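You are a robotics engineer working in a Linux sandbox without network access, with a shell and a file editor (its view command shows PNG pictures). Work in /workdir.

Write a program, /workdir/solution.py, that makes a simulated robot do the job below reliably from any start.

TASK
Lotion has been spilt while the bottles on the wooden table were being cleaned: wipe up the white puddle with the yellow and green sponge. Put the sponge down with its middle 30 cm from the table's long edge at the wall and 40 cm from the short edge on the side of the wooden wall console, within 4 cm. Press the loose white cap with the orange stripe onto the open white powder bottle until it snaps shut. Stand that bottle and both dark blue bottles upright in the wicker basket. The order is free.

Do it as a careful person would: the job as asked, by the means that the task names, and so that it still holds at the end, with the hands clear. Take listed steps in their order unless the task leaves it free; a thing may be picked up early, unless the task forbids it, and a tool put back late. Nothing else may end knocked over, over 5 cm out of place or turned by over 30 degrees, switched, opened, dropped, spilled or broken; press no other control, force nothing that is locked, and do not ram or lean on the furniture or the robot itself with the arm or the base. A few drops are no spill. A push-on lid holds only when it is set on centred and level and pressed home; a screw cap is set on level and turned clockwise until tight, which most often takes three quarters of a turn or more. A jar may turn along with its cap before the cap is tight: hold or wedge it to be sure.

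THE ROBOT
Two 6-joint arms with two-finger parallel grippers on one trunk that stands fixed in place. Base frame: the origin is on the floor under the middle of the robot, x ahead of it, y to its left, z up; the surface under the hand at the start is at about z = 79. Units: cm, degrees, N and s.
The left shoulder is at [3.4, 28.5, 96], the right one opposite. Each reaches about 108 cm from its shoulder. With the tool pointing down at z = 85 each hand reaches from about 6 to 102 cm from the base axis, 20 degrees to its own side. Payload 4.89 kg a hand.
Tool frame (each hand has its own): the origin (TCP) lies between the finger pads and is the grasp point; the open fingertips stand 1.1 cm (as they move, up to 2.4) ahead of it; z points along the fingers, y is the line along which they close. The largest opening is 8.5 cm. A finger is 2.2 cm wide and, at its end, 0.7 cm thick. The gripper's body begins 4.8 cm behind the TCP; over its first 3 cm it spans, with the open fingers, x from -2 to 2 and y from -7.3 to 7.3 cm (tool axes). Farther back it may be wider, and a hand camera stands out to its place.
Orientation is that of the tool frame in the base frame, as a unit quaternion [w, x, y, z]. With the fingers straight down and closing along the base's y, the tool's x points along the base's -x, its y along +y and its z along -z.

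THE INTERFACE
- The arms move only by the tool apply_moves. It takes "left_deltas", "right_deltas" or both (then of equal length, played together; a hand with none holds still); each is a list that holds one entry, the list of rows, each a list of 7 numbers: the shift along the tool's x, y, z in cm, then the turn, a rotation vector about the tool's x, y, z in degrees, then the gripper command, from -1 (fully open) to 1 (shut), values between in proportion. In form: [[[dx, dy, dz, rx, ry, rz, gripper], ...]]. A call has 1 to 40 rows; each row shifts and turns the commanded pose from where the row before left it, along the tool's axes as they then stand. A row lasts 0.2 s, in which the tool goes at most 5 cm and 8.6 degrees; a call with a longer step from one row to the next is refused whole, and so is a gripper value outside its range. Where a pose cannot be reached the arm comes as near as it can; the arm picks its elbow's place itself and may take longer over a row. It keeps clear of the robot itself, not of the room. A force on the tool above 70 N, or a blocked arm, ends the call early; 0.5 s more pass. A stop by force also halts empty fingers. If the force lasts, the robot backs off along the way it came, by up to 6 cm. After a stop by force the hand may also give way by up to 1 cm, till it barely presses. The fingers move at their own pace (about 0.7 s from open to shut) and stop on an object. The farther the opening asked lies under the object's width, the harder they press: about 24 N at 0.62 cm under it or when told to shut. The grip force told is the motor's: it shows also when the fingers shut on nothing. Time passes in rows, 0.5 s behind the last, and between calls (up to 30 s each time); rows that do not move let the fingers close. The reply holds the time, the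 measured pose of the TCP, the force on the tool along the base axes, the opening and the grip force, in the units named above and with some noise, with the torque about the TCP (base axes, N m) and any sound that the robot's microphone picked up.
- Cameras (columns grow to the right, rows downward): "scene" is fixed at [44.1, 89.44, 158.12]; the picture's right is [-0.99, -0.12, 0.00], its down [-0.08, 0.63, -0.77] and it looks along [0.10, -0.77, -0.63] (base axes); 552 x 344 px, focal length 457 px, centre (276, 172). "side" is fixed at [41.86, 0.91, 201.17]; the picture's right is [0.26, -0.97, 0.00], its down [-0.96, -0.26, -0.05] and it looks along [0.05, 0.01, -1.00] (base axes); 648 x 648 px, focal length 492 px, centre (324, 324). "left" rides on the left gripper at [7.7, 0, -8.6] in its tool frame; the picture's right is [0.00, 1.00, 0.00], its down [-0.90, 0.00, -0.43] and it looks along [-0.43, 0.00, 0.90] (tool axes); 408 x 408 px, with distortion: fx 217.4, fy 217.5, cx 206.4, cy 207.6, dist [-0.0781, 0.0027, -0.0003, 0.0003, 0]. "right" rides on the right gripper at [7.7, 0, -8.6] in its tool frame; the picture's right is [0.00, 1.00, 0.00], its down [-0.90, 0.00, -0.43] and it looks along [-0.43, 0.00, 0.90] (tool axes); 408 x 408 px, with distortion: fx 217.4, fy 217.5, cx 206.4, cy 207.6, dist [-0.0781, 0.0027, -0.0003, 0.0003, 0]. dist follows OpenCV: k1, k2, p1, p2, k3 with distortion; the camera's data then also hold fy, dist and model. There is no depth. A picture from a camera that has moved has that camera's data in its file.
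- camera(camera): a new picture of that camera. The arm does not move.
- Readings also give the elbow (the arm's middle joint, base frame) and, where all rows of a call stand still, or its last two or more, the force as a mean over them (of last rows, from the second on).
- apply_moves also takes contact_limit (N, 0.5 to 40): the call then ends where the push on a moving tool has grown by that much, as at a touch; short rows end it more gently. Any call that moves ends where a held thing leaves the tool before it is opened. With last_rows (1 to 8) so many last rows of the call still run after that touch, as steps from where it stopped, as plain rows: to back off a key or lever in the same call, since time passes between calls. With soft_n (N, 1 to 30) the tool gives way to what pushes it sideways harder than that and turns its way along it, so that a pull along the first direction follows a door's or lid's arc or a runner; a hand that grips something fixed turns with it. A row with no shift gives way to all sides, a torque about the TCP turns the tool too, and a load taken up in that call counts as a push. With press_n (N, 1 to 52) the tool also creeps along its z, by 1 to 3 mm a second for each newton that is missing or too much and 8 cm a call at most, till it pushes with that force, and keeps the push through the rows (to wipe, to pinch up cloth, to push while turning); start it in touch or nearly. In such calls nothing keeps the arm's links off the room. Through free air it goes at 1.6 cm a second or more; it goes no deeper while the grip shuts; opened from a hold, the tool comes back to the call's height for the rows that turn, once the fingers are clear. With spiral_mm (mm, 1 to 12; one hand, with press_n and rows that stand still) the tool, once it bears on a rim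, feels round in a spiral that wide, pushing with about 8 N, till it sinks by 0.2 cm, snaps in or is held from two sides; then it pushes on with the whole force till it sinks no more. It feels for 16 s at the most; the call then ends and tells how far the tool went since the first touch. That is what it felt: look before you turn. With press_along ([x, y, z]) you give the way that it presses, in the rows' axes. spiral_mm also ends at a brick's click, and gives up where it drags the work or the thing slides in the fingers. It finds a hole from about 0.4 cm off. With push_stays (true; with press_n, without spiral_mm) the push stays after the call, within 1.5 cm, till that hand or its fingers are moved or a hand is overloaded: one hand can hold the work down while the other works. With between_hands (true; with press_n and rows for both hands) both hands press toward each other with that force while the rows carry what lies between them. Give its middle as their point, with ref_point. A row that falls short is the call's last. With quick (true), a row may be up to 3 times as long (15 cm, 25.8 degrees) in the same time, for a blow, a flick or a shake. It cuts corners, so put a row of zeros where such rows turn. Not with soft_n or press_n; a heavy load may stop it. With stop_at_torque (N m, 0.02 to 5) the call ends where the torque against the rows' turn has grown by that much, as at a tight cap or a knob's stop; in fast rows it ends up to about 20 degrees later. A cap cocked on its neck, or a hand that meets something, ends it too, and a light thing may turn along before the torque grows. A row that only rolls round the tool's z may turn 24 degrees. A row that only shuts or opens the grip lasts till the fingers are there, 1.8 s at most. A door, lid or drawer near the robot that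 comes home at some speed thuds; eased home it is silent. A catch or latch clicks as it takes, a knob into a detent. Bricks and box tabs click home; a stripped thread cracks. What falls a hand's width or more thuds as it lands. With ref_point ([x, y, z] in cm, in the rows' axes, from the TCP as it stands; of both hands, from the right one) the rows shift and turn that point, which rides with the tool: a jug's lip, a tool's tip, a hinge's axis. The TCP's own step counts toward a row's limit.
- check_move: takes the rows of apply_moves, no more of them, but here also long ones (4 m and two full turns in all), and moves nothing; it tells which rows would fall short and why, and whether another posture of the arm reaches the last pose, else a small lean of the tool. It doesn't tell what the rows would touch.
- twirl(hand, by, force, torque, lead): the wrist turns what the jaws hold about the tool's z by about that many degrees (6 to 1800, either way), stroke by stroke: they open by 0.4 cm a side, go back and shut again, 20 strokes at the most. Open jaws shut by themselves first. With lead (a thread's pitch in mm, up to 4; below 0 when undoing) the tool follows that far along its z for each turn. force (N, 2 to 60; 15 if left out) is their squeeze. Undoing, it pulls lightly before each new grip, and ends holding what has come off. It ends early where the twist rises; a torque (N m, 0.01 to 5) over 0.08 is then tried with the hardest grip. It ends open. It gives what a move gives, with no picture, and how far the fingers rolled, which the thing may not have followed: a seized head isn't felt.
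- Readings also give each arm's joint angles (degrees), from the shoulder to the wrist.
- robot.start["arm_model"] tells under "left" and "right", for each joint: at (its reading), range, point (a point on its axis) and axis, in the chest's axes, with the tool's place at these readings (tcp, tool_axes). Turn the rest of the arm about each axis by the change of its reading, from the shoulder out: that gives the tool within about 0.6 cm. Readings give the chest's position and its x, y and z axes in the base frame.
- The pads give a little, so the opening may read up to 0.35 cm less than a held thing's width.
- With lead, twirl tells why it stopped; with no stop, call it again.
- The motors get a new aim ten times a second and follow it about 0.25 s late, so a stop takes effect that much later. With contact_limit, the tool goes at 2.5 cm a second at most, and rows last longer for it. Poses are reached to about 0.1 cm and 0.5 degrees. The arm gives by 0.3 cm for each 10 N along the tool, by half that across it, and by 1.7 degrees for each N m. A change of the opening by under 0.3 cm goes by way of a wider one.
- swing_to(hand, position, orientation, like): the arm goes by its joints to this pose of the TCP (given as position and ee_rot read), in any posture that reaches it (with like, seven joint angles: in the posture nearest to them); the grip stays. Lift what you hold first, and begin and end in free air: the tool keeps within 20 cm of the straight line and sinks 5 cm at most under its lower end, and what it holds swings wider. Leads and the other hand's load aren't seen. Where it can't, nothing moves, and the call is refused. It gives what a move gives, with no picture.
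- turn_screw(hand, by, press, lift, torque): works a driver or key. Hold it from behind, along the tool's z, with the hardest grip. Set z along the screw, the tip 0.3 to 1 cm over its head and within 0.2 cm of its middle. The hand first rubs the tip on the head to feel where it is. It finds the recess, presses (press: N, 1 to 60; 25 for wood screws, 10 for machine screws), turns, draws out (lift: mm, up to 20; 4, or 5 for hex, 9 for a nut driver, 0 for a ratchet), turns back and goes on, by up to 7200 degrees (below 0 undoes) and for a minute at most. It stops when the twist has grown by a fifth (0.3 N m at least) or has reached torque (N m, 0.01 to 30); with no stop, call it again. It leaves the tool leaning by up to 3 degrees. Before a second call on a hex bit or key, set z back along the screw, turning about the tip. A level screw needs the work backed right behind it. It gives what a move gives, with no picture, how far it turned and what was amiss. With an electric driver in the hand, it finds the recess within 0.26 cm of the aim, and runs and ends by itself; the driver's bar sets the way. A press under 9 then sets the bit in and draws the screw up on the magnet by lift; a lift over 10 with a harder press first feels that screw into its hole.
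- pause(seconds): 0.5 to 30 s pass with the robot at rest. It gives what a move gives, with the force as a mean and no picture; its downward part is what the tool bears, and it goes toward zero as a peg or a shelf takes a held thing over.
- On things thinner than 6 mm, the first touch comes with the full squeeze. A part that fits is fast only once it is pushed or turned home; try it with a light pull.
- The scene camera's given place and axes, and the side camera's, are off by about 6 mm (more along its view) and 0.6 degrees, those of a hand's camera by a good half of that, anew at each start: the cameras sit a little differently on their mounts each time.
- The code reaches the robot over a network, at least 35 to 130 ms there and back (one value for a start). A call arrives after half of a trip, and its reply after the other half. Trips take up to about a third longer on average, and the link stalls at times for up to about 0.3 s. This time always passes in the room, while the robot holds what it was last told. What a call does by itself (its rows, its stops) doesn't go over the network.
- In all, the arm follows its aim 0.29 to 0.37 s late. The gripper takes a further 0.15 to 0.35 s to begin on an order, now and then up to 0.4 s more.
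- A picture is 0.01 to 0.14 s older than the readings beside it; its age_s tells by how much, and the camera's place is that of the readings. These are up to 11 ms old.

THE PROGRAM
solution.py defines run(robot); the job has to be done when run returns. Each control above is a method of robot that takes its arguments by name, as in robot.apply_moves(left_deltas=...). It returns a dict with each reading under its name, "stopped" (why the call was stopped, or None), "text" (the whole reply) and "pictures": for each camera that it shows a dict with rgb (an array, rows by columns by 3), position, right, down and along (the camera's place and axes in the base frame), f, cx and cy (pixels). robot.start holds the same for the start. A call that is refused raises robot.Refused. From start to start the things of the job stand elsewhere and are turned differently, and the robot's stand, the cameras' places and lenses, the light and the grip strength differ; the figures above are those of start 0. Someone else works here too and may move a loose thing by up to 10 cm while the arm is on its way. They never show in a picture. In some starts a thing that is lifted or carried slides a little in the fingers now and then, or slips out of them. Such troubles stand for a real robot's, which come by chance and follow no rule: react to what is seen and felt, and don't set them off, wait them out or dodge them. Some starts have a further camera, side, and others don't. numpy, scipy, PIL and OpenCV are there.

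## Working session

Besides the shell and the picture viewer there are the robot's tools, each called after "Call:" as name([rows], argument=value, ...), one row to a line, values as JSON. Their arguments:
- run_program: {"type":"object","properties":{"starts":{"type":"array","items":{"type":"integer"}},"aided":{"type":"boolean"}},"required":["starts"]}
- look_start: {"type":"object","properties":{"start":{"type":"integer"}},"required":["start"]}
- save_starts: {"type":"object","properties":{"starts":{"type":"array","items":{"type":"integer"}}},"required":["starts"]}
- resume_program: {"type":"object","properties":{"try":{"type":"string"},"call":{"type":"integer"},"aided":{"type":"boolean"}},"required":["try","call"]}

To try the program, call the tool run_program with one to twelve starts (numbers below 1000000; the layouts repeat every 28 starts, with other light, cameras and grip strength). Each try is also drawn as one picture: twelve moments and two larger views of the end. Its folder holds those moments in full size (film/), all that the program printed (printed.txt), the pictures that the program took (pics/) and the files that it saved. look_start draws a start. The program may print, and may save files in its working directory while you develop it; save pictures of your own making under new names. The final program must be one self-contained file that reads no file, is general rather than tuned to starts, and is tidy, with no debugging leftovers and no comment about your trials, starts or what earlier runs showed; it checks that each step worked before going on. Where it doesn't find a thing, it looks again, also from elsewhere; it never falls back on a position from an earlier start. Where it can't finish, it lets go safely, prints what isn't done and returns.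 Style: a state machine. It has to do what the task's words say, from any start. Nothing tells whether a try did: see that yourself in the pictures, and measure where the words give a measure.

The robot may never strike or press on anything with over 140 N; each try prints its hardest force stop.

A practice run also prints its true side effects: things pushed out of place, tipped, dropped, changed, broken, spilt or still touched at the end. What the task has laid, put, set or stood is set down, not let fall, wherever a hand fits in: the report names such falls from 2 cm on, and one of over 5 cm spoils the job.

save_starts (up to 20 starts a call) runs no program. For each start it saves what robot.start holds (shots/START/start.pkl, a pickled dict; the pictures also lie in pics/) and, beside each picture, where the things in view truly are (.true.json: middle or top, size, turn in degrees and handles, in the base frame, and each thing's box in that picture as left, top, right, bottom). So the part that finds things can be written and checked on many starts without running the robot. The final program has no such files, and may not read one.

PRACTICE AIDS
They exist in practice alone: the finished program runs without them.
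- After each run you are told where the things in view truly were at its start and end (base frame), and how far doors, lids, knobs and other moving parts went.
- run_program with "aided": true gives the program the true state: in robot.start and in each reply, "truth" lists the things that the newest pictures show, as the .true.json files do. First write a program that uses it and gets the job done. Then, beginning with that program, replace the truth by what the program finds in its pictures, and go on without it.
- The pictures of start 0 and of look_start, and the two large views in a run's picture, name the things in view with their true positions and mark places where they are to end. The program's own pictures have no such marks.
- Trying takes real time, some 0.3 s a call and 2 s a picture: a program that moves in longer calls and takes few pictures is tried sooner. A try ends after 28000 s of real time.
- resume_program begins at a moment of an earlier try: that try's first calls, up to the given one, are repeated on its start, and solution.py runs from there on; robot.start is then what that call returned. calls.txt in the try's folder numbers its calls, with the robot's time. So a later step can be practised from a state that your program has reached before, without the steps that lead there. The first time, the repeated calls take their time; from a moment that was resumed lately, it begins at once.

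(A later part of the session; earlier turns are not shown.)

Call:
run_program(starts=[107,108,111,114,115,116,117,119,120,121,122,123], aided=true)

```text
start 107: the program ran to its end; ended at 1193 s after 679 calls; force stops 0; side effects: basket was pushed out of place; picture: runs/015_start107/film.png
truly, at the start (base frame, cm): sponge middle [36.2, -4.4, 80.6]; wooden table top [60.0, 10.0, 79.0], turned -90.0 degrees; powder bottle middle [71.9, 22.1, 86.3], turned 18.0 degrees; wicker basket middle [28.6, 48.3, 84.5], turned 90.0 degrees; lotion bottle middle [79.1, 11.0, 88.4], turned 70.0 degrees; lotion bottle middle [76.5, -2.2, 88.4], turned 65.0 degrees; bottle cap middle [76.5, -2.2, 97.5], turned 65.0 degrees; flip lid middle [83.5, 31.2, 96.9], turned to -0.0 degrees (shut 0.0, open 150.0); bottle cap middle [79.1, 11.0, 97.5], turned 70.0 degrees; nail brush middle [70.0, 42.0, 80.7], turned -20.0 degrees; lotion bottle middle [83.5, 31.2, 87.7], turned -90.0 degrees; bottle cap middle [67.0, 7.0, 81.0], turned -90.0 degrees; wet wipe middle [45.1, -44.5, 82.6], its own corners [[39.1, -41.8, 81.6], [51.2, -43.2, 81.6], [51.6, -39.7, 82.7], [40.4, -40.7, 83.1]], 47% lying open
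truly, at the end (base frame, cm): sponge middle [69.9, -24.6, 80.6]; wooden table top [60.0, 10.0, 79.0], turned -90.0 degrees; powder bottle middle [32.8, 54.3, 87.1], turned 166.0 degrees; wicker basket middle [32.9, 54.1, 84.5], turned 90.0 degrees; lotion bottle middle [32.7, 44.4, 89.2], turned -2.0 degrees; lotion bottle middle [33.2, 60.8, 89.2], turned -65.0 degrees; bottle cap middle [33.2, 60.8, 98.3], turned -65.0 degrees; bottle cap middle [32.8, 54.3, 94.8], turned -14.0 degrees; bottle cap middle [32.7, 44.4, 98.3], turned -2.0 degrees; wipes lid middle [43.9, -52.1, 84.5], turned to 163.2 degrees (shut 0.0, open 172.0)
truly, parts that move: flip lid turns from 0 (shut) to 150 (open) degrees: -0 at the start, -0 to -0 on the way, -0 at the end; wipes lid turns from 0 (shut) to 172 (open) degrees: 163.2 at the start, 163.2 to 163.2 on the way, 163.2 at the end; spray bottle trigger turns from 0 (shut) to 20 (open) degrees: -0 at the start, -0 to -0 on the way, -0 at the end
Trouble: no free way for the left arm
Trouble: no free way for the left arm
Trouble: no free way for the left arm
Trouble: no free way for the left arm
Trouble: no free way for the left arm
Trouble: no free way for the left arm
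Trouble: there is no place for the cap
Trouble: there is no place for the cap
Trouble: there is no place for the cap
Trouble: the basket is not where it was
Trouble: the left arm was stopped on its way
Trouble: the cap is not between the fingers
Trouble: the cap is not between the fingers
The job is done.
calls 679 t 1192.6 cpu 75

start 108: the program ran to its end; ended at 343 s after 188 calls; force stops 0; side effects: none; picture: runs/015_start108/film.png
truly, at the start (base frame, cm): sponge middle [43.8, -26.8, 80.6]; wooden table top [60.0, 10.0, 79.0], turned -90.0 degrees; powder bottle middle [78.7, -3.9, 86.3], turned 26.0 degrees; wicker basket middle [35.7, 9.7, 84.5], turned -57.0 degrees; lotion bottle middle [86.3, -28.7, 88.4], turned -31.0 degrees; lotion bottle middle [83.4, -17.3, 88.4], turned 155.0 degrees; wet wipe middle [45.1, -44.5, 82.6], its own corners [[39.1, -41.8, 81.6], [51.2, -43.2, 81.6], [51.6, -39.7, 82.7], [40.4, -40.7, 83.1]], 47% lying open; wet wipe middle [44.6, -46.8, 81.5], its own corners [[38.5, -45.0, 81.6], [50.9, -46.5, 81.6], [51.4, -41.6, 81.4], [39.1, -40.0, 81.4]], 67% lying open; wet wipes pack middle [44.7, -45.8, 81.2], turned -7.0 degrees; bottle cap middle [83.4, -17.3, 97.5], turned 155.0 degrees; wipes lid middle [43.9, -52.1, 84.5], turned to 163.2 degrees (shut 0.0, open 172.0); bottle cap middle [67.0, 7.0, 81.0], turned -90.0 degrees; bottle cap middle [86.3, -28.7, 97.5], turned -31.0 degrees; flip lid middle [83.5, 17.5, 96.9], turned to -0.0 degrees (shut 0.0, open 150.0)
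truly, at the end (base frame, cm): sponge middle [69.8, -24.9, 80.6]; wooden table top [60.0, 10.0, 79.0], turned -90.0 degrees; powder bottle middle [35.8, 9.7, 87.1], turned 33.0 degrees; wicker basket middle [35.7, 9.7, 84.5], turned -57.0 degrees; lotion bottle middle [41.0, 1.6, 89.2], turned 33.0 degrees; lotion bottle middle [30.3, 17.6, 89.2], turned -144.0 degrees; wipes lid middle [43.9, -52.1, 84.5], turned to 163.2 degrees (shut 0.0, open 172.0)
truly, parts that move: wipes lid turns from 0 (shut) to 172 (open) degrees: 163.2 at the start, 163.2 to 163.2 on the way, 163.2 at the end; flip lid turns from 0 (shut) to 150 (open) degrees: -0 at the start, -0 to -0 on the way, -0 at the end
The job is done.
calls 188 t 343.1 cpu 14

start 111: the program ran to its end; ended at 398 s after 203 calls; force stops 0; side effects: none; picture: runs/015_start111/film.png
truly, at the start (base frame, cm): sponge middle [29.6, -12.4, 80.6]; wooden table top [65.0, 5.0, 79.0], turned -90.0 degrees; powder bottle middle [85.5, -11.7, 86.3], turned -28.0 degrees; wicker basket middle [37.9, 16.2, 84.5], turned -176.0 degrees; lotion bottle middle [101.9, 9.6, 88.4], turned 170.0 degrees; lotion bottle middle [87.3, -37.1, 88.4], turned -135.0 degrees; bottle cap middle [87.3, -37.1, 97.5], turned -135.0 degrees; wet wipe middle [50.1, -49.5, 82.6], its own corners [[44.1, -46.8, 81.6], [56.2, -48.3, 81.6], [56.6, -44.7, 82.7], [45.4, -45.7, 83.1]], 47% lying open; wet wipe middle [49.8, -49.8, 81.5], its own corners [[43.5, -50.0, 81.6], [55.8, -51.7, 81.7], [55.2, -56.5, 81.5], [42.9, -55.1, 81.5]], 66% lying open; wet wipe middle [49.6, -51.8, 81.5], its own corners [[43.5, -50.0, 81.6], [55.8, -51.5, 81.6], [56.4, -46.6, 81.4], [44.1, -45.0, 81.4]], 67% lying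 open; wipes lid middle [48.9, -57.1, 84.5], turned to 163.2 degrees (shut 0.0, open 172.0); wet wipes pack middle [49.7, -50.8, 81.2], turned -7.0 degrees
truly, at the end (base frame, cm): sponge middle [74.2, -29.7, 80.6]; wooden table top [65.0, 5.0, 79.0], turned -90.0 degrees; powder bottle middle [38.0, 16.3, 87.1], turned 93.0 degrees; wicker basket middle [37.9, 16.2, 84.5], turned -176.0 degrees; lotion bottle middle [47.6, 17.1, 89.2], turned 93.0 degrees; lotion bottle middle [28.8, 15.3, 89.2], turned -89.0 degrees; wipes lid middle [48.9, -57.1, 84.5], turned to 163.2 degrees (shut 0.0, open 172.0)
truly, parts that move: wipes lid turns from 0 (shut) to 172 (open) degrees: 163.2 at the start, 163.2 to 163.2 on the way, 163.2 at the end; flip lid turns from 0 (shut) to 150 (open) degrees: -0 at the start, -0 to -0 on the way, -0 at the end
The job is done.
calls 203 t 397.8 cpu 14

start 114: the program ran to its end; ended at 346 s after 188 calls; force stops 0; side effects: none; picture: runs/015_start114/film.png
truly, at the start (base frame, cm): sponge middle [30.6, -13.7, 80.6]; wooden table top [60.0, 10.0, 79.0], turned -90.0 degrees; powder bottle middle [74.7, -3.3, 86.3], turned 113.0 degrees; wicker basket middle [40.0, 12.3, 84.5], turned -25.0 degrees; lotion bottle middle [81.2, 9.1, 88.4], turned -66.0 degrees; lotion bottle middle [87.7, -26.7, 88.4], turned 131.0 degrees; bottle cap middle [81.2, 9.1, 97.5], turned -66.0 degrees; wet wipe middle [45.1, -44.5, 82.6], its own corners [[39.1, -41.8, 81.6], [51.2, -43.3, 81.6], [51.6, -39.7, 82.7], [40.4, -40.7, 83.1]], 47% lying open; bottle cap middle [67.0, 7.0, 81.0], turned -90.0 degrees; wet wipe middle [44.6, -46.8, 81.5], its own corners [[38.5, -45.0, 81.6], [50.8, -46.5, 81.6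], [51.4, -41.6, 81.4], [39.1, -40.0, 81.4]], 67% lying open; wet wipes pack middle [44.7, -45.8, 81.2], turned -7.0 degrees; flip lid middle [88.5, 25.2, 96.9], turned to -0.0 degrees (shut 0.0, open 150.0); wipes lid middle [43.9, -52.1, 84.5], turned to 163.2 degrees (shut 0.0, open 172.0); bottle cap middle [87.7, -26.7, 97.5], turned 131.0 degrees
truly, at the end (base frame, cm): sponge middle [69.4, -24.7, 80.6]; wooden table top [60.0, 10.0, 79.0], turned -90.0 degrees; powder bottle middle [39.8, 12.3, 87.1], turned -129.0 degrees; wicker basket middle [40.0, 12.3, 84.5], turned -25.0 degrees; lotion bottle middle [31.3, 16.4, 89.2], turned 68.0 degrees; lotion bottle middle [48.3, 8.3, 89.2], turned -114.0 degrees; wipes lid middle [43.9, -52.1, 84.5], turned to 163.2 degrees (shut 0.0, open 172.0)
truly, parts that move: flip lid turns from 0 (shut) to 150 (open) degrees: -0 at the start, -0 to -0 on the way, -0 at the end; wipes lid turns from 0 (shut) to 172 (open) degrees: 163.2 at the start, 163.2 to 163.2 on the way, 163.2 at the end
The job is done.
calls 188 t 345.4 cpu 14

start 115: the program ran to its end; ended at 322 s after 181 calls; force stops 0; side effects: none; picture: runs/015_start115/film.png
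truly, at the start (base frame, cm): sponge middle [36.7, 7.1, 80.6]; wooden table top [60.0, 15.0, 79.0], turned -90.0 degrees; powder bottle middle [92.8, 21.3, 86.3], turned 26.0 degrees; wicker basket middle [34.9, 33.8, 84.5], turned 101.0 degrees; lotion bottle middle [96.1, 34.4, 88.4], turned -76.0 degrees; lotion bottle middle [95.0, -14.7, 88.4], turned -161.0 degrees; flip lid middle [83.5, 38.8, 96.9], turned to -0.0 degrees (shut 0.0, open 150.0); bottle cap middle [67.0, 12.0, 81.0], turned -90.0 degrees
truly, at the end (base frame, cm): sponge middle [69.4, -20.2, 80.6]; wooden table top [60.0, 15.0, 79.0], turned -90.0 degrees; powder bottle middle [34.9, 33.6, 87.1], turned 147.0 degrees; wicker basket middle [34.9, 33.8, 84.5], turned 101.0 degrees; lotion bottle middle [32.8, 42.9, 89.2], turned 9.0 degrees; lotion bottle middle [36.8, 24.4, 89.2], turned -140.0 degrees; bottle cap middle [32.8, 42.9, 98.3], turned 9.0 degrees; wipes lid middle [43.9, -47.1, 84.5], turned to 163.2 degrees (shut 0.0, open 172.0)
truly, parts that move: flip lid turns from 0 (shut) to 150 (open) degrees: -0 at the start, -0 to -0 on the way, -0 at the end; wipes lid turns from 0 (shut) to 172 (open) degrees: 163.2 at the start, 163.2 to 163.2 on the way, 163.2 at the end
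The job is done.
calls 181 t 321.9 cpu 13

start 116: the program ran to its end; ended at 413 s after 214 calls; force stops 0; side effects: none; picture: runs/015_start116/film.png
truly, at the start (base frame, cm): sponge middle [41.5, -25.8, 80.6]; wooden table top [65.0, 10.0, 79.0], turned -90.0 degrees; powder bottle middle [99.9, -11.1, 86.3], turned 179.0 degrees; wicker basket middle [46.6, 10.5, 84.5], turned -168.0 degrees; lotion bottle middle [102.1, 6.4, 88.4], turned -90.0 degrees; lotion bottle middle [87.3, -22.2, 88.4], turned 47.0 degrees; wet wipe middle [50.1, -44.5, 82.6], its own corners [[44.1, -41.8, 81.6], [56.2, -43.2, 81.6], [56.6, -39.7, 82.7], [45.4, -40.7, 83.1]], 47% lying open; wet wipe middle [49.6, -46.8, 81.5], its own corners [[43.5, -45.0, 81.6], [55.9, -46.5, 81.6], [56.4, -41.6, 81.4], [44.1, -40.0, 81.4]], 67% lying open; wipes lid middle [48.9, -52.1, 84.5], turned to 163.2 degrees (shut 0.0, open 172.0); wet wipes pack middle [49.7, -45.8, 81.2], turned -7.0 degrees; bottle cap middle [87.3, -22.2, 97.5], turned 47.0 degrees
truly, at the end (base frame, cm): sponge middle [74.4, -24.7, 80.6]; wooden table top [65.0, 10.0, 79.0], turned -90.0 degrees; powder bottle middle [46.7, 10.5, 87.1], turned -93.0 degrees; wicker basket middle [46.6, 10.5, 84.5], turned -167.0 degrees; lotion bottle middle [55.7, 12.7, 89.2], turned -110.0 degrees; lotion bottle middle [37.9, 8.3, 89.2], turned 102.0 degrees; wipes lid middle [48.9, -52.1, 84.5], turned to 163.2 degrees (shut 0.0, open 172.0)
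truly, parts that move: wipes lid turns from 0 (shut) to 172 (open) degrees: 163.2 at the start, 163.2 to 163.2 on the way, 163.2 at the end; flip lid turns from 0 (shut) to 150 (open) degrees: -0 at the start, -0 to -0 on the way, -0 at the end
Trouble: no free way for the left arm
The job is done.
calls 214 t 412.2 cpu 16

start 117: the program ran to its end; ended at 648 s after 339 calls; force stops 0; side effects: none; picture: runs/015_start117/film.png
truly, at the start (base frame, cm): sponge middle [40.3, -17.6, 80.6]; wooden table top [65.0, 15.0, 79.0], turned -90.0 degrees; powder bottle middle [96.4, 6.5, 86.3], turned 100.0 degrees; wicker basket middle [45.8, 17.3, 84.5], turned -117.0 degrees; lotion bottle middle [75.2, 1.2, 88.4], turned 6.0 degrees; lotion bottle middle [94.5, -33.6, 88.4], turned 159.0 degrees; bottle cap middle [75.2, 1.2, 97.5], turned 6.0 degrees; wet wipe middle [50.1, -39.5, 82.6], its own corners [[44.1, -36.8, 81.6], [56.2, -38.3, 81.6], [56.6, -34.7, 82.7], [45.4, -35.7, 83.1]], 47% lying open; bottle cap middle [72.0, 12.0, 81.0], turned -90.0 degrees; wet wipe middle [49.6, -41.8, 81.5], its own corners [[43.5, -40.0, 81.6], [55.8, -41.5, 81.6], [56.4, -36.6, 81.4], [44.1, -35.0, 81.4]], 67% lying open; wet wipes pack middle [49.7, -40.8, 81.2], turned -7.0 degrees; wipes lid middle [48.9, -47.1, 84.5], turned to 163.2 degrees (shut 0.0, open 172.0); flip lid middle [88.5, 18.6, 96.9], turned to -0.0 degrees (shut 0.0, open 150.0)
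truly, at the end (base frame, cm): sponge middle [74.2, -19.7, 80.6]; wooden table top [65.0, 15.0, 79.0], turned -90.0 degrees; powder bottle middle [45.9, 17.2, 87.1], turned 137.0 degrees; wicker basket middle [45.8, 17.3, 84.5], turned -117.0 degrees; lotion bottle middle [50.0, 26.0, 89.2], turned -25.0 degrees; lotion bottle middle [41.6, 9.0, 89.2], turned 155.0 degrees
truly, parts that move: wipes lid turns from 0 (shut) to 172 (open) degrees: 163.2 at the start, 163.2 to 163.2 on the way, 163.2 at the end; flip lid turns from 0 (shut) to 150 (open) degrees: -0 at the start, -0 to -0 on the way, -0 at the end
Trouble: the sponge cannot be brought over the spill
Trouble: the sponge cannot be brought over the spill
The job is done.
calls 339 t 647.1 cpu 20

start 119: the program ran to its end; ended at 336 s after 191 calls; force stops 0; side effects: none; picture: runs/015_start119/film.png
truly, at the start (base frame, cm): sponge middle [43.3, -18.0, 80.6]; wooden table top [60.0, 10.0, 79.0], turned -90.0 degrees; powder bottle middle [80.4, 13.9, 86.3], turned 56.0 degrees; wicker basket middle [39.9, 17.0, 84.5], turned 135.0 degrees; lotion bottle middle [91.3, 6.6, 88.4], turned 164.0 degrees; lotion bottle middle [96.6, -29.4, 88.4], turned -60.0 degrees; wet wipe middle [45.1, -44.5, 82.6], its own corners [[39.1, -41.8, 81.6], [51.2, -43.3, 81.6], [51.6, -39.7, 82.7], [40.4, -40.7, 83.1]], 47% lying open
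truly, at the end (base frame, cm): sponge middle [69.5, -24.7, 80.6]; wooden table top [60.0, 10.0, 79.0], turned -90.0 degrees; powder bottle middle [39.8, 16.9, 87.1], turned 30.0 degrees; wicker basket middle [39.9, 17.0, 84.5], turned 135.0 degrees; lotion bottle middle [33.0, 23.5, 89.2], turned -136.0 degrees; lotion bottle middle [46.7, 10.3, 89.2], turned 46.0 degrees; wipes lid middle [43.9, -52.1, 84.5], turned to 163.2 degrees (shut 0.0, open 172.0)
truly, parts that move: flip lid turns from 0 (shut) to 150 (open) degrees: -0 at the start, -0 to -0 on the way, -0 at the end; wipes lid turns from 0 (shut) to 172 (open) degrees: 163.2 at the start, 163.2 to 163.2 on the way, 163.2 at the end
The job is done.
calls 191 t 335.6 cpu 13

start 120: the program ran to its end; ended at 847 s after 473 calls; force stops 2, the hardest at 70 N; side effects: cream tipped; basket was pushed out of place; cream was pushed out of place; picture: runs/015_start120/film.png
truly, at the start (base frame, cm): sponge middle [39.9, -15.8, 80.6]; wooden table top [60.0, 15.0, 79.0], turned -90.0 degrees; powder bottle middle [78.5, 26.8, 86.3], turned -101.0 degrees; wicker basket middle [41.1, 32.0, 84.5], turned -156.0 degrees; lotion bottle middle [78.1, -3.1, 88.4], turned -7.0 degrees; lotion bottle middle [89.1, -23.5, 88.4], turned -32.0 degrees; bottle cap middle [78.1, -3.1, 97.5], turned -7.0 degrees; bottle cap middle [89.1, -23.5, 97.5], turned -32.0 degrees; flip lid middle [91.0, 30.2, 96.9], turned to -0.0 degrees (shut 0.0, open 150.0); nail brush middle [70.0, 47.0, 80.7], turned -20.0 degrees; lotion bottle middle [91.0, 30.2, 87.7], turned -90.0 degrees; wet wipe middle [45.1, -39.5, 82.6], its own corners [[39.1, -36.8, 81.6], [51.2, -38.3, 81.6], [51.6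, -34.7, 82.7], [40.4, -35.7, 83.1]], 47% lying open; wet wipe middle [44.8, -39.8, 81.5], its own corners [[38.5, -40.0, 81.6], [50.8, -41.7, 81.7], [50.2, -46.5, 81.5], [37.9, -45.1, 81.5]], 66% lying open; wet wipes pack middle [44.7, -40.8, 81.2], turned -7.0 degrees; wet wipe middle [44.6, -41.8, 81.5], its own corners [[38.5, -40.0, 81.6], [50.8, -41.5, 81.6], [51.4, -36.6, 81.4], [39.1, -35.0, 81.4]], 67% lying open; lid middle [91.0, 50.0, 83.8], turned -60.0 degrees
truly, at the end (base frame, cm): sponge middle [70.0, -19.7, 80.6]; wooden table top [60.0, 15.0, 79.0], turned -90.0 degrees; powder bottle middle [50.2, 12.7, 87.1], turned 177.0 degrees; wicker basket middle [48.3, 18.7, 84.5], turned -163.0 degrees; lotion bottle middle [39.4, 16.1, 89.2], turned -71.0 degrees; lotion bottle middle [57.1, 22.0, 89.2], turned 111.0 degrees; wipes lid middle [43.9, -47.1, 84.5], turned to 163.2 degrees (shut 0.0, open 172.0)
truly, parts that move: flip lid turns from 0 (shut) to 150 (open) degrees: -0 at the start, -0 to -0 on the way, -0 at the end; wipes lid turns from 0 (shut) to 172 (open) degrees: 163.2 at the start, 163.2 to 163.2 on the way, 163.2 at the end; spray bottle trigger turns from 0 (shut) to 20 (open) degrees: -0 at the start, -0 to -0 on the way, -0 at the end
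Trouble: the cap did not snap
Trouble: the left arm was stopped on its way
Trouble: the left arm was stopped on its way
Trouble: the cap was not gripped
Trouble: the cap was not gripped
Not done: capping the powder bottle.
calls 473 t 846.7 cpu 54

start 121: the program ran to its end; ended at 338 s after 186 calls; force stops 0; side effects: none; picture: runs/015_start121/film.png
truly, at the start (base frame, cm): sponge middle [30.3, -13.1, 80.6]; wooden table top [65.0, 15.0, 79.0], turned -90.0 degrees; powder bottle middle [100.5, -11.2, 86.3], turned -31.0 degrees; wicker basket middle [34.5, 16.1, 84.5], turned 85.0 degrees; lotion bottle middle [85.8, -11.6, 88.4], turned 58.0 degrees; lotion bottle middle [77.5, -31.8, 88.4], turned -57.0 degrees; bottle cap middle [77.5, -31.8, 97.5], turned -57.0 degrees; wet wipe middle [50.1, -39.5, 82.6], its own corners [[44.1, -36.8, 81.6], [56.2, -38.3, 81.6], [56.6, -34.7, 82.7], [45.4, -35.7, 83.1]], 47% lying open; wipes lid middle [48.9, -47.1, 84.5], turned to 163.2 degrees (shut 0.0, open 172.0); wet wipe middle [49.6, -41.8, 81.5], its own corners [[43.5, -40.0, 81.6], [55.8, -41.5, 81.6], [56.4, -36.6, 81.4], [44.1, -35.0, 81.4]], 67% lying open; wet wipes pack middle [49.7, -40.8, 81.2], turned -7.0 degrees; flip lid middle [88.5, 23.9, 96.9], turned to -0.0 degrees (shut 0.0, open 150.0); bottle cap middle [72.0, 12.0, 81.0], turned -90.0 degrees; bottle cap middle [85.8, -11.6, 97.5], turned 58.0 degrees
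truly, at the end (base frame, cm): sponge middle [74.2, -19.8, 80.6]; wooden table top [65.0, 15.0, 79.0], turned -90.0 degrees; powder bottle middle [34.2, 15.9, 87.1], turned 175.0 degrees; wicker basket middle [34.5, 16.1, 84.5], turned 85.0 degrees; lotion bottle middle [33.6, 6.6, 89.2], turned -4.0 degrees; lotion bottle middle [35.0, 26.0, 89.2], turned 0.0 degrees
truly, parts that move: wipes lid turns from 0 (shut) to 172 (open) degrees: 163.2 at the start, 163.2 to 163.2 on the way, 163.2 at the end; flip lid turns from 0 (shut) to 150 (open) degrees: -0 at the start, -0 to -0 on the way, -0 at the end
The job is done.
calls 186 t 337.3 cpu 13

start 122: the program ran to its end; ended at 880 s after 506 calls; force stops 0; side effects: none; picture: runs/015_start122/film.png
truly, at the start (base frame, cm): sponge middle [32.6, -23.7, 80.6]; wooden table top [65.0, 10.0, 79.0], turned -90.0 degrees; powder bottle middle [63.2, 11.1, 86.3], turned -141.0 degrees; wicker basket middle [37.6, 11.9, 84.5], turned -85.0 degrees; lotion bottle middle [92.0, 9.9, 88.4], turned 73.0 degrees; lotion bottle middle [75.3, -14.8, 88.4], turned 73.0 degrees; flip lid middle [79.8, 25.2, 96.9], turned to -0.0 degrees (shut 0.0, open 150.0); bottle cap middle [75.3, -14.8, 97.5], turned 73.0 degrees; lotion bottle middle [79.8, 25.2, 87.7], turned -90.0 degrees; wet wipe middle [50.1, -44.5, 82.6], its own corners [[44.1, -41.8, 81.6], [56.2, -43.3, 81.6], [56.6, -39.7, 82.7], [45.4, -40.7, 83.1]], 47% lying open; nail brush middle [75.0, 42.0, 80.7], turned -20.0 degrees; wet wipe middle [49.6, -46.8, 81.5], its own corners [[43.5, -45.0, 81.6], [55.8, -46.5, 81.6], [56.4, -41.6, 81.4], [44.1, -40.0, 81.4]], 67% lying open; wet wipes pack middle [49.7, -45.8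, 81.2], turned -7.0 degrees; wipes lid middle [48.9, -52.1, 84.5], turned to 163.2 degrees (shut 0.0, open 172.0); bottle cap middle [92.0, 9.9, 97.5], turned 73.0 degrees; bottle cap middle [72.0, 7.0, 81.0], turned -90.0 degrees
truly, at the end (base frame, cm): sponge middle [74.1, -24.4, 80.6]; wooden table top [65.0, 10.0, 79.0], turned -90.0 degrees; powder bottle middle [37.7, 11.9, 87.1], turned -175.0 degrees; wicker basket middle [37.6, 11.9, 84.5], turned -85.0 degrees; lotion bottle middle [38.6, 2.4, 89.2], turned 5.0 degrees; lotion bottle middle [36.7, 21.3, 89.2], turned 5.0 degrees; wipes lid middle [48.9, -52.1, 84.5], turned to 163.2 degrees (shut 0.0, open 172.0)
truly, parts that move: flip lid turns from 0 (shut) to 150 (open) degrees: -0 at the start, -0 to -0 on the way, -0 at the end; wipes lid turns from 0 (shut) to 172 (open) degrees: 163.2 at the start, 163.2 to 163.2 on the way, 163.2 at the end
Trouble: the sponge cannot be brought over the spill
Trouble: the sponge cannot be brought over the spill
Trouble: the sponge cannot be brought over the spill
Trouble: the sponge cannot be brought over the spill
Trouble: the sponge cannot be brought over the spill
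Trouble: the sponge cannot be brought over the spill
The job is done.
calls 506 t 879.7 cpu 31

start 123: the program ran to its end; ended at 334 s after 190 calls; force stops 0; side effects: none; picture: runs/015_start123/film.png
truly, at the start (base frame, cm): sponge middle [29.9, -18.5, 80.6]; wooden table top [65.0, 10.0, 79.0], turned -90.0 degrees; powder bottle middle [88.6, 0.2, 86.3], turned 167.0 degrees; wicker basket middle [45.3, 15.3, 84.5], turned 106.0 degrees; lotion bottle middle [84.0, 22.2, 88.4], turned -47.0 degrees; lotion bottle middle [89.9, -10.6, 88.4], turned 46.0 degrees; bottle cap middle [84.0, 22.2, 97.5], turned -47.0 degrees; bottle cap middle [72.0, 7.0, 81.0], turned -90.0 degrees; flip lid middle [94.2, 25.2, 96.9], turned to -0.0 degrees (shut 0.0, open 150.0); nail brush middle [75.0, 42.0, 80.7], turned -20.0 degrees
truly, at the end (base frame, cm): sponge middle [74.3, -24.7, 80.6]; wooden table top [65.0, 10.0, 79.0], turned -90.0 degrees; powder bottle middle [45.4, 15.1, 87.1], turned -162.0 degrees; wicker basket middle [45.3, 15.3, 84.5], turned 106.0 degrees; lotion bottle middle [42.8, 24.6, 89.2], turned 20.0 degrees; lotion bottle middle [47.9, 6.2, 89.2], turned 18.0 degrees; wipes lid middle [48.9, -52.1, 84.5], turned to 163.2 degrees (shut 0.0, open 172.0)
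truly, parts that move: flip lid turns from 0 (shut) to 150 (open) degrees: -0 at the start, -0 to -0 on the way, -0 at the end; wipes lid turns from 0 (shut) to 172 (open) degrees: 163.2 at the start, 163.2 to 163.2 on the way, 163.2 at the end
The job is done.
calls 190 t 333.5 cpu 12
```

```bash
cd /workdir; awk '/== cap cap/{f=1} f' runs/015_start120/log.txt | grep -v " pic " | sed -E 's/stopped in row ([0-9]+) \([a-z]+ hand\): (.{40}).*/STOP \1 \2/; s/np.float64//g' | cut -c1-190 | head -60
```

```text
== cap cap
60 106.0 l 5 [66.96, 11.99, 85.15] F [0.3, -0.3, 0.6] gap 4.07 28.8   
61 110.0 l 16 [44.69, 27.35, 100.86] F [0.1, 0.6, -0.5] gap 4.07 28.4   
    load Rating(share=(0.8478260869565217), count=41)
    cap [44.7, 27.3, 99.9] yaw 128 lean 2.6 err [-0.05, -0.07, 0.16] yaw 0 truetilt 0
    powder bottle [41.1, 32.0, 87.2] yaw -52 lean 0.0 err [-0.02, 0.03, 0.05] yaw -0 truetilt 0
65 112.4 l 6 [41.06, 32.13, 98.88] F [0.0, 0.0, -0.3] gap 4.07 28.3   
66 113.3 l 1 [41.08, 32.12, 98.34] F [0.3, 0.6, 0.3] gap 4.07 28.7   
67 114.4 l 2 [41.18, 32.06, 98.13] F [0.3, 1.1, -0.6] gap 4.07 28.5   
68 115.5 l 2 [41.09, 32.01, 98.21] F [0.8, 0.6, -0.4] gap 4.07 28.5   
69 116.5 l 2 [41.05, 32.15, 98.23] F [-0.8, 0.2, 0.6] gap 4.07 28.1   
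70 117.6 l 2 [41.09, 32.05, 98.22] F [-0.2, -0.7, 0.0] gap 4.07 28.7   
71 120.6 l 14 [41.1, 32.06, 96.01] F [-1.3, -0.4, -0.7] gap 4.07 28.6 {'contact_limit': 5} STOP 12 the force on the tool changed by as much
72 123.7 l 12 [41.29, 31.98, 95.91] F [1.38, -3.69, 16.7] gap 4.07 28.4 {'press_n': 18, 'press_along': [0.04481389230661503, -0.008442617211335513, 0.9989596775000249]}  
73 126.0 l 8 [40.92, 32.14, 99.07] F [0.3, -0.3, -1.4] gap 4.07 28.5   
!! cap the cap did not snap
== recover cap
74 131.1 l 25 [51.77, 12.52, 94.94] F [-1.2, 2.9, 2.2] gap 4.03 28.9  STOP 22 the force on the tool passed its limit a
!! recover the left arm was stopped on its way
== recover cap
75 132.7 l 7 [51.8, 12.32, 93.46] F [0.2, 1.1, -1.5] gap 4.03 28.9  STOP 5 the force on the tool passed its limit a
!! recover the left arm was stopped on its way
== recover cap
76 133.9 l 27 [51.79, 12.39, 93.04] F [-0.9, 1.0, 0.4] gap 4.03 29.2 {'contact_limit': 3.5} STOP 3 the force on the tool changed by as much
77 135.2 l 1 [51.81, 12.31, 93.03] F [-0.15, 0.4, 0.12] gap 6.83 0.2   
78 136.5 l 3 [51.81, 12.31, 93.03] F [-0.12, 0.04, 0.17] gap 6.83 0.0   
79 138.5 l 7 [51.36, 12.39, 100.04] F [0.6, 0.2, -0.2] gap 6.83 0.0   
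== survey cap
80 139.8 l 1 [51.37, 12.39, 100.04] F [-0.16, -0.08, 0.08] gap 8.51 0.0   
81 143.9 l 17 [56.2, 53.97, 130.04] F [0.9, -0.3, 0.5] gap 8.51 0.1   
82 146.9 l 11 [41.91, 36.01, 129.9] F [0.2, 0.6, 0.2] gap 8.51 0.1   
84 149.9 l 11 [68.9, 30.79, 127.44] F [0.4, 0.1, 0.9] gap 8.51 0.1   
86 153.3 l 13 [74.59, 22.94, 117.75] F [-0.6, 0.2, -0.3] gap 8.51 0.2   
88 156.4 l 11 [75.14, 49.34, 122.35] F [-0.2, -0.2, 0.1] gap 8.51 0.0   
90 159.6 l 12 [56.27, 54.03, 129.9] F [0.3, 0.2, -0.8] gap 8.51 0.1   
91 163.1 r 14 [41.67, -35.98, 130.02] F [-0.4, 0.0, 0.5] gap 8.51 0.0   
93 166.2 r 11 [68.72, -31.08, 127.7] F [0.0, -0.8, 0.0] gap 8.51 0.1   
95 169.6 r 13 [74.51, -22.94, 117.87] F [-0.5, -0.5, 0.4] gap 8.51 0.1   
97 172.7 r 11 [75.08, -49.38, 122.65] F [-0.5, 0.0, -0.9] gap 8.51 0.0   
99 176.5 r 15 [38.04, -70.01, 122.11] F [0.3, 0.6, 1.0] gap 8.51 0.0   
100 179.4 r 11 [45.97, -62.97, 114.42] F [-0.3, 0.2, -0.4] gap 8.51 0.1   
102 182.4 r 11 [38.09, -69.99, 122.05] F [-0.3, -0.5, -0.1] gap 8.51 0.1   
    basket [48.2, 18.7, 84.5] yaw 17 lean 0.0 err [-0.12, 0.02, 0.0] yaw 0 truetilt 0
    blue bottle [78.0, -3.1, 88.8] yaw -8 lean 0.0 err [-0.08, -0.04, 0.0] yaw -1 truetilt 0
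    other blue bottle [89.0, -23.6, 88.8] yaw 148 lean 0.0 err [-0.1, -0.05, 0.0] yaw -0 truetilt 0
    powder bottle [50.1, 12.6, 87.1] yaw -4 lean 0.0 err [-0.14, -0.05, 0.05] yaw -1 truetilt 0
    green bottle [91.0, 30.2, 88.4] yaw 91 lean 0.0 
    cap [91.1, 50.1, 81.0] yaw 17 lean 180.0 
    sponge [39.8, -15.8, 80.6] yaw 87 lean 0.0 err [-0.07, -0.05, 0.0] yaw 0 truetilt None
    table [59.75, 15.25] spill 592 ['scene', 'side'] {'left': [0.1, -0.4, 0.9, 0.1, 0.1, 0.1], 'right': [0.4, -0.2, -0.2, 0.2, 0.4, -0.3]}
   plan blue bottle put left 0.2 [-8.0, 15.0, 0.0] 4.1
== take blue bottle
107 189.7 l 1 [56.27, 54.02, 129.92] F [0.14, -0.13, -0.12] gap 6.9 0.0   
108 194.7 l 21 [76.15, -2.83, 103.41] F [0.1, -0.2, 0.3] gap 6.9 0.1   
    blue bottle [78.1, -3.1, 88.8] yaw -8 lean 0.0 err [0.03, -0.05, 0.0] yaw -1 truetilt 0
112 196.3 l 2 [76.72, -2.99, 101.93] F [0.4, 0.8, 0.1] gap 6.9 0.0   
113 199.6 l 13 [78.15, -3.22, 96.47] F [0.0, -0.4, -0.2] gap 6.9 0.0 {'contact_limit': 6}  
115 201.2 l 1 [78.16, -3.2, 96.48] F [-0.24, 0.39, 0.13] gap 4.07 28.9   
== put blue bottle
116 202.8 l 5 [78.3, -3.17, 99.38] F [0.9, 0.2, -3.2] gap 4.07 29.1   
```

```bash
cd /workdir; grep -v " pic " runs/015_start107/log.txt | grep -E "^(==|!!|   )|stopped" | grep -v -E "^    (green|sponge|table|other|blue)" | sed -E 's/stopped in row ([0-9]+) \([a-z]+ hand\): (.{40}).*/STOP \1 \2/; s/np.float64//g' | cut -c1-150 | head -64
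```

```text
== survey 
    basket [28.5, 48.3, 84.5] yaw 90 lean 0.0 err [-0.13, -0.03, 0.0] yaw 0 truetilt 0
    powder bottle [71.9, 22.1, 86.4] yaw 18 lean 0.0 err [-0.04, -0.01, 0.05] yaw -0 truetilt 0
    cap [67.0, 6.9, 81.0] yaw 90 lean 0.0 
   plan powder bottle put left 0.3 [18.0, 30.0, 0.0] 4.1
== take powder bottle
    powder bottle [71.9, 22.1, 86.4] yaw 18 lean 0.0 err [-0.0, -0.04, 0.05] yaw -0 truetilt 0
== put powder bottle
    load Rating(share=(0.8979591836734694), count=44)
    powder bottle [28.6, 48.3, 99.8] yaw 166 lean 0.2 err [-0.03, -0.01, -0.08] yaw 1 truetilt 0
43 83.1 l 30 [28.36, 48.36, 92.55] F [0.7, 0.1, 1.8] gap 4.01 31.5 {'contact_limit': 3.5} STOP 27 the force on the tool changed by as much
    powder bottle [28.5, 48.5, 87.1] yaw 165 lean 0.0 err [-0.06, -0.04, 0.05] yaw -1 truetilt 0
   plan cap cap left 2.7 [-90.0, 15.0, 0.0] 4.1
== take cap
    cap [67.0, 6.8, 81.0] yaw 90 lean 0.0 err [-0.03, -0.19, 0.05] yaw -0 truetilt 0
== cap cap
!! cap no free way for the left arm
== recover cap
    load Rating(share=(0.7272727272727273), count=39)
    cap [63.6, 7.0, 85.0] yaw 152 lean 3.4 err [0.13, -0.22, -0.13] yaw 2 truetilt 0
65 118.9 l 13 [63.75, 7.14, 82.34] F [0.5, -0.2, -0.3] gap 4.08 31.1 {'contact_limit': 3.5} STOP 11 the force on the tool changed by as much
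    cap [63.7, 7.1, 81.0] yaw 148 lean 0.0 err [0.06, -0.08, 0.05] yaw 0 truetilt 0
== survey cap
    basket [28.5, 48.3, 84.5] yaw 90 lean 0.0 err [-0.13, -0.03, 0.0] yaw 0 truetilt 0
    powder bottle [28.5, 48.5, 87.1] yaw 165 lean 0.0 err [-0.06, -0.04, 0.05] yaw -1 truetilt 0
    cap [63.4, 7.0, 81.0] yaw 151 lean 180.0 
   plan other blue bottle put left 0.2 [71.0, -0.0, 0.0] 4.1
== take other blue bottle
== put other blue bottle
    load Rating(share=(0.9166666666666666), count=79)
115 204.4 l 30 [28.38, 38.78, 97.26] F [-0.4, -0.3, -2.3] gap 4.07 31.2 {'contact_limit': 3.5} STOP 29 the force on the tool changed by as much
   plan cap cap left 2.2 [-34.0, 15.0, 0.0] 4.1
== take cap
    cap [63.7, 7.1, 81.0] yaw 149 lean 0.0 err [0.08, -0.07, 0.05] yaw 1 truetilt 0
== cap cap
!! cap no free way for the left arm
== recover cap
    load Rating(share=(0.8222222222222222), count=40)
    cap [63.9, 7.1, 84.9] yaw 151 lean 3.9 err [0.15, -0.26, -0.17] yaw 2 truetilt 0
136 230.8 l 13 [63.91, 7.47, 82.35] F [-0.6, -0.4, -0.1] gap 4.08 31.8 {'contact_limit': 3.5} STOP 11 the force on the tool changed by as much
    cap [63.9, 7.4, 81.0] yaw 148 lean 0.0 err [0.09, -0.12, 0.05] yaw 0 truetilt 0
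== survey cap
    basket [28.5, 48.3, 84.5] yaw 90 lean 0.0 err [-0.13, -0.03, 0.0] yaw 0 truetilt 0
    powder bottle [28.5, 48.5, 87.1] yaw 165 lean 0.0 err [-0.06, -0.04, 0.05] yaw -1 truetilt 0
    cap [63.9, 7.4, 81.0] yaw 148 lean 0.0 
   plan cap cap left 2.2 [-32.0, 15.0, -0.0] 4.1
== take cap
    cap [63.9, 7.4, 81.0] yaw 149 lean 0.0 err [0.11, -0.15, 0.05] yaw 1 truetilt 0
== cap cap
!! cap no free way for the left arm
== recover cap
180 305.9 l 11 [63.9, 7.32, 82.17] F [-0.8, 0.0, 0.5] gap 4.09 31.2 {'contact_limit': 3.5} STOP 9 the force on the tool changed by as much
== survey cap
    basket [28.5, 48.3, 84.5] yaw 90 lean 0.0 err [-0.13, -0.03, 0.0] yaw 0 truetilt 0
    powder bottle [28.5, 48.5, 87.1] yaw 165 lean 0.0 err [-0.06, -0.04, 0.05] yaw -1 truetilt 0
    cap [63.8, 7.3, 81.0] yaw 149 lean 0.0 
   plan cap cap left 2.2 [-31.0, 15.0, 0.0] 4.1
== take cap
    cap [63.9, 7.2, 81.0] yaw 149 lean 0.0 err [0.11, -0.16, 0.05] yaw 1 truetilt 0
== cap cap
!! cap no free way for the left arm
== recover cap
    load Rating(share=(0.7954545454545454), count=39)
    cap [63.8, 7.1, 84.9] yaw 152 lean 2.9 err [0.2, -0.27, -0.15] yaw 3 truetilt 0
```

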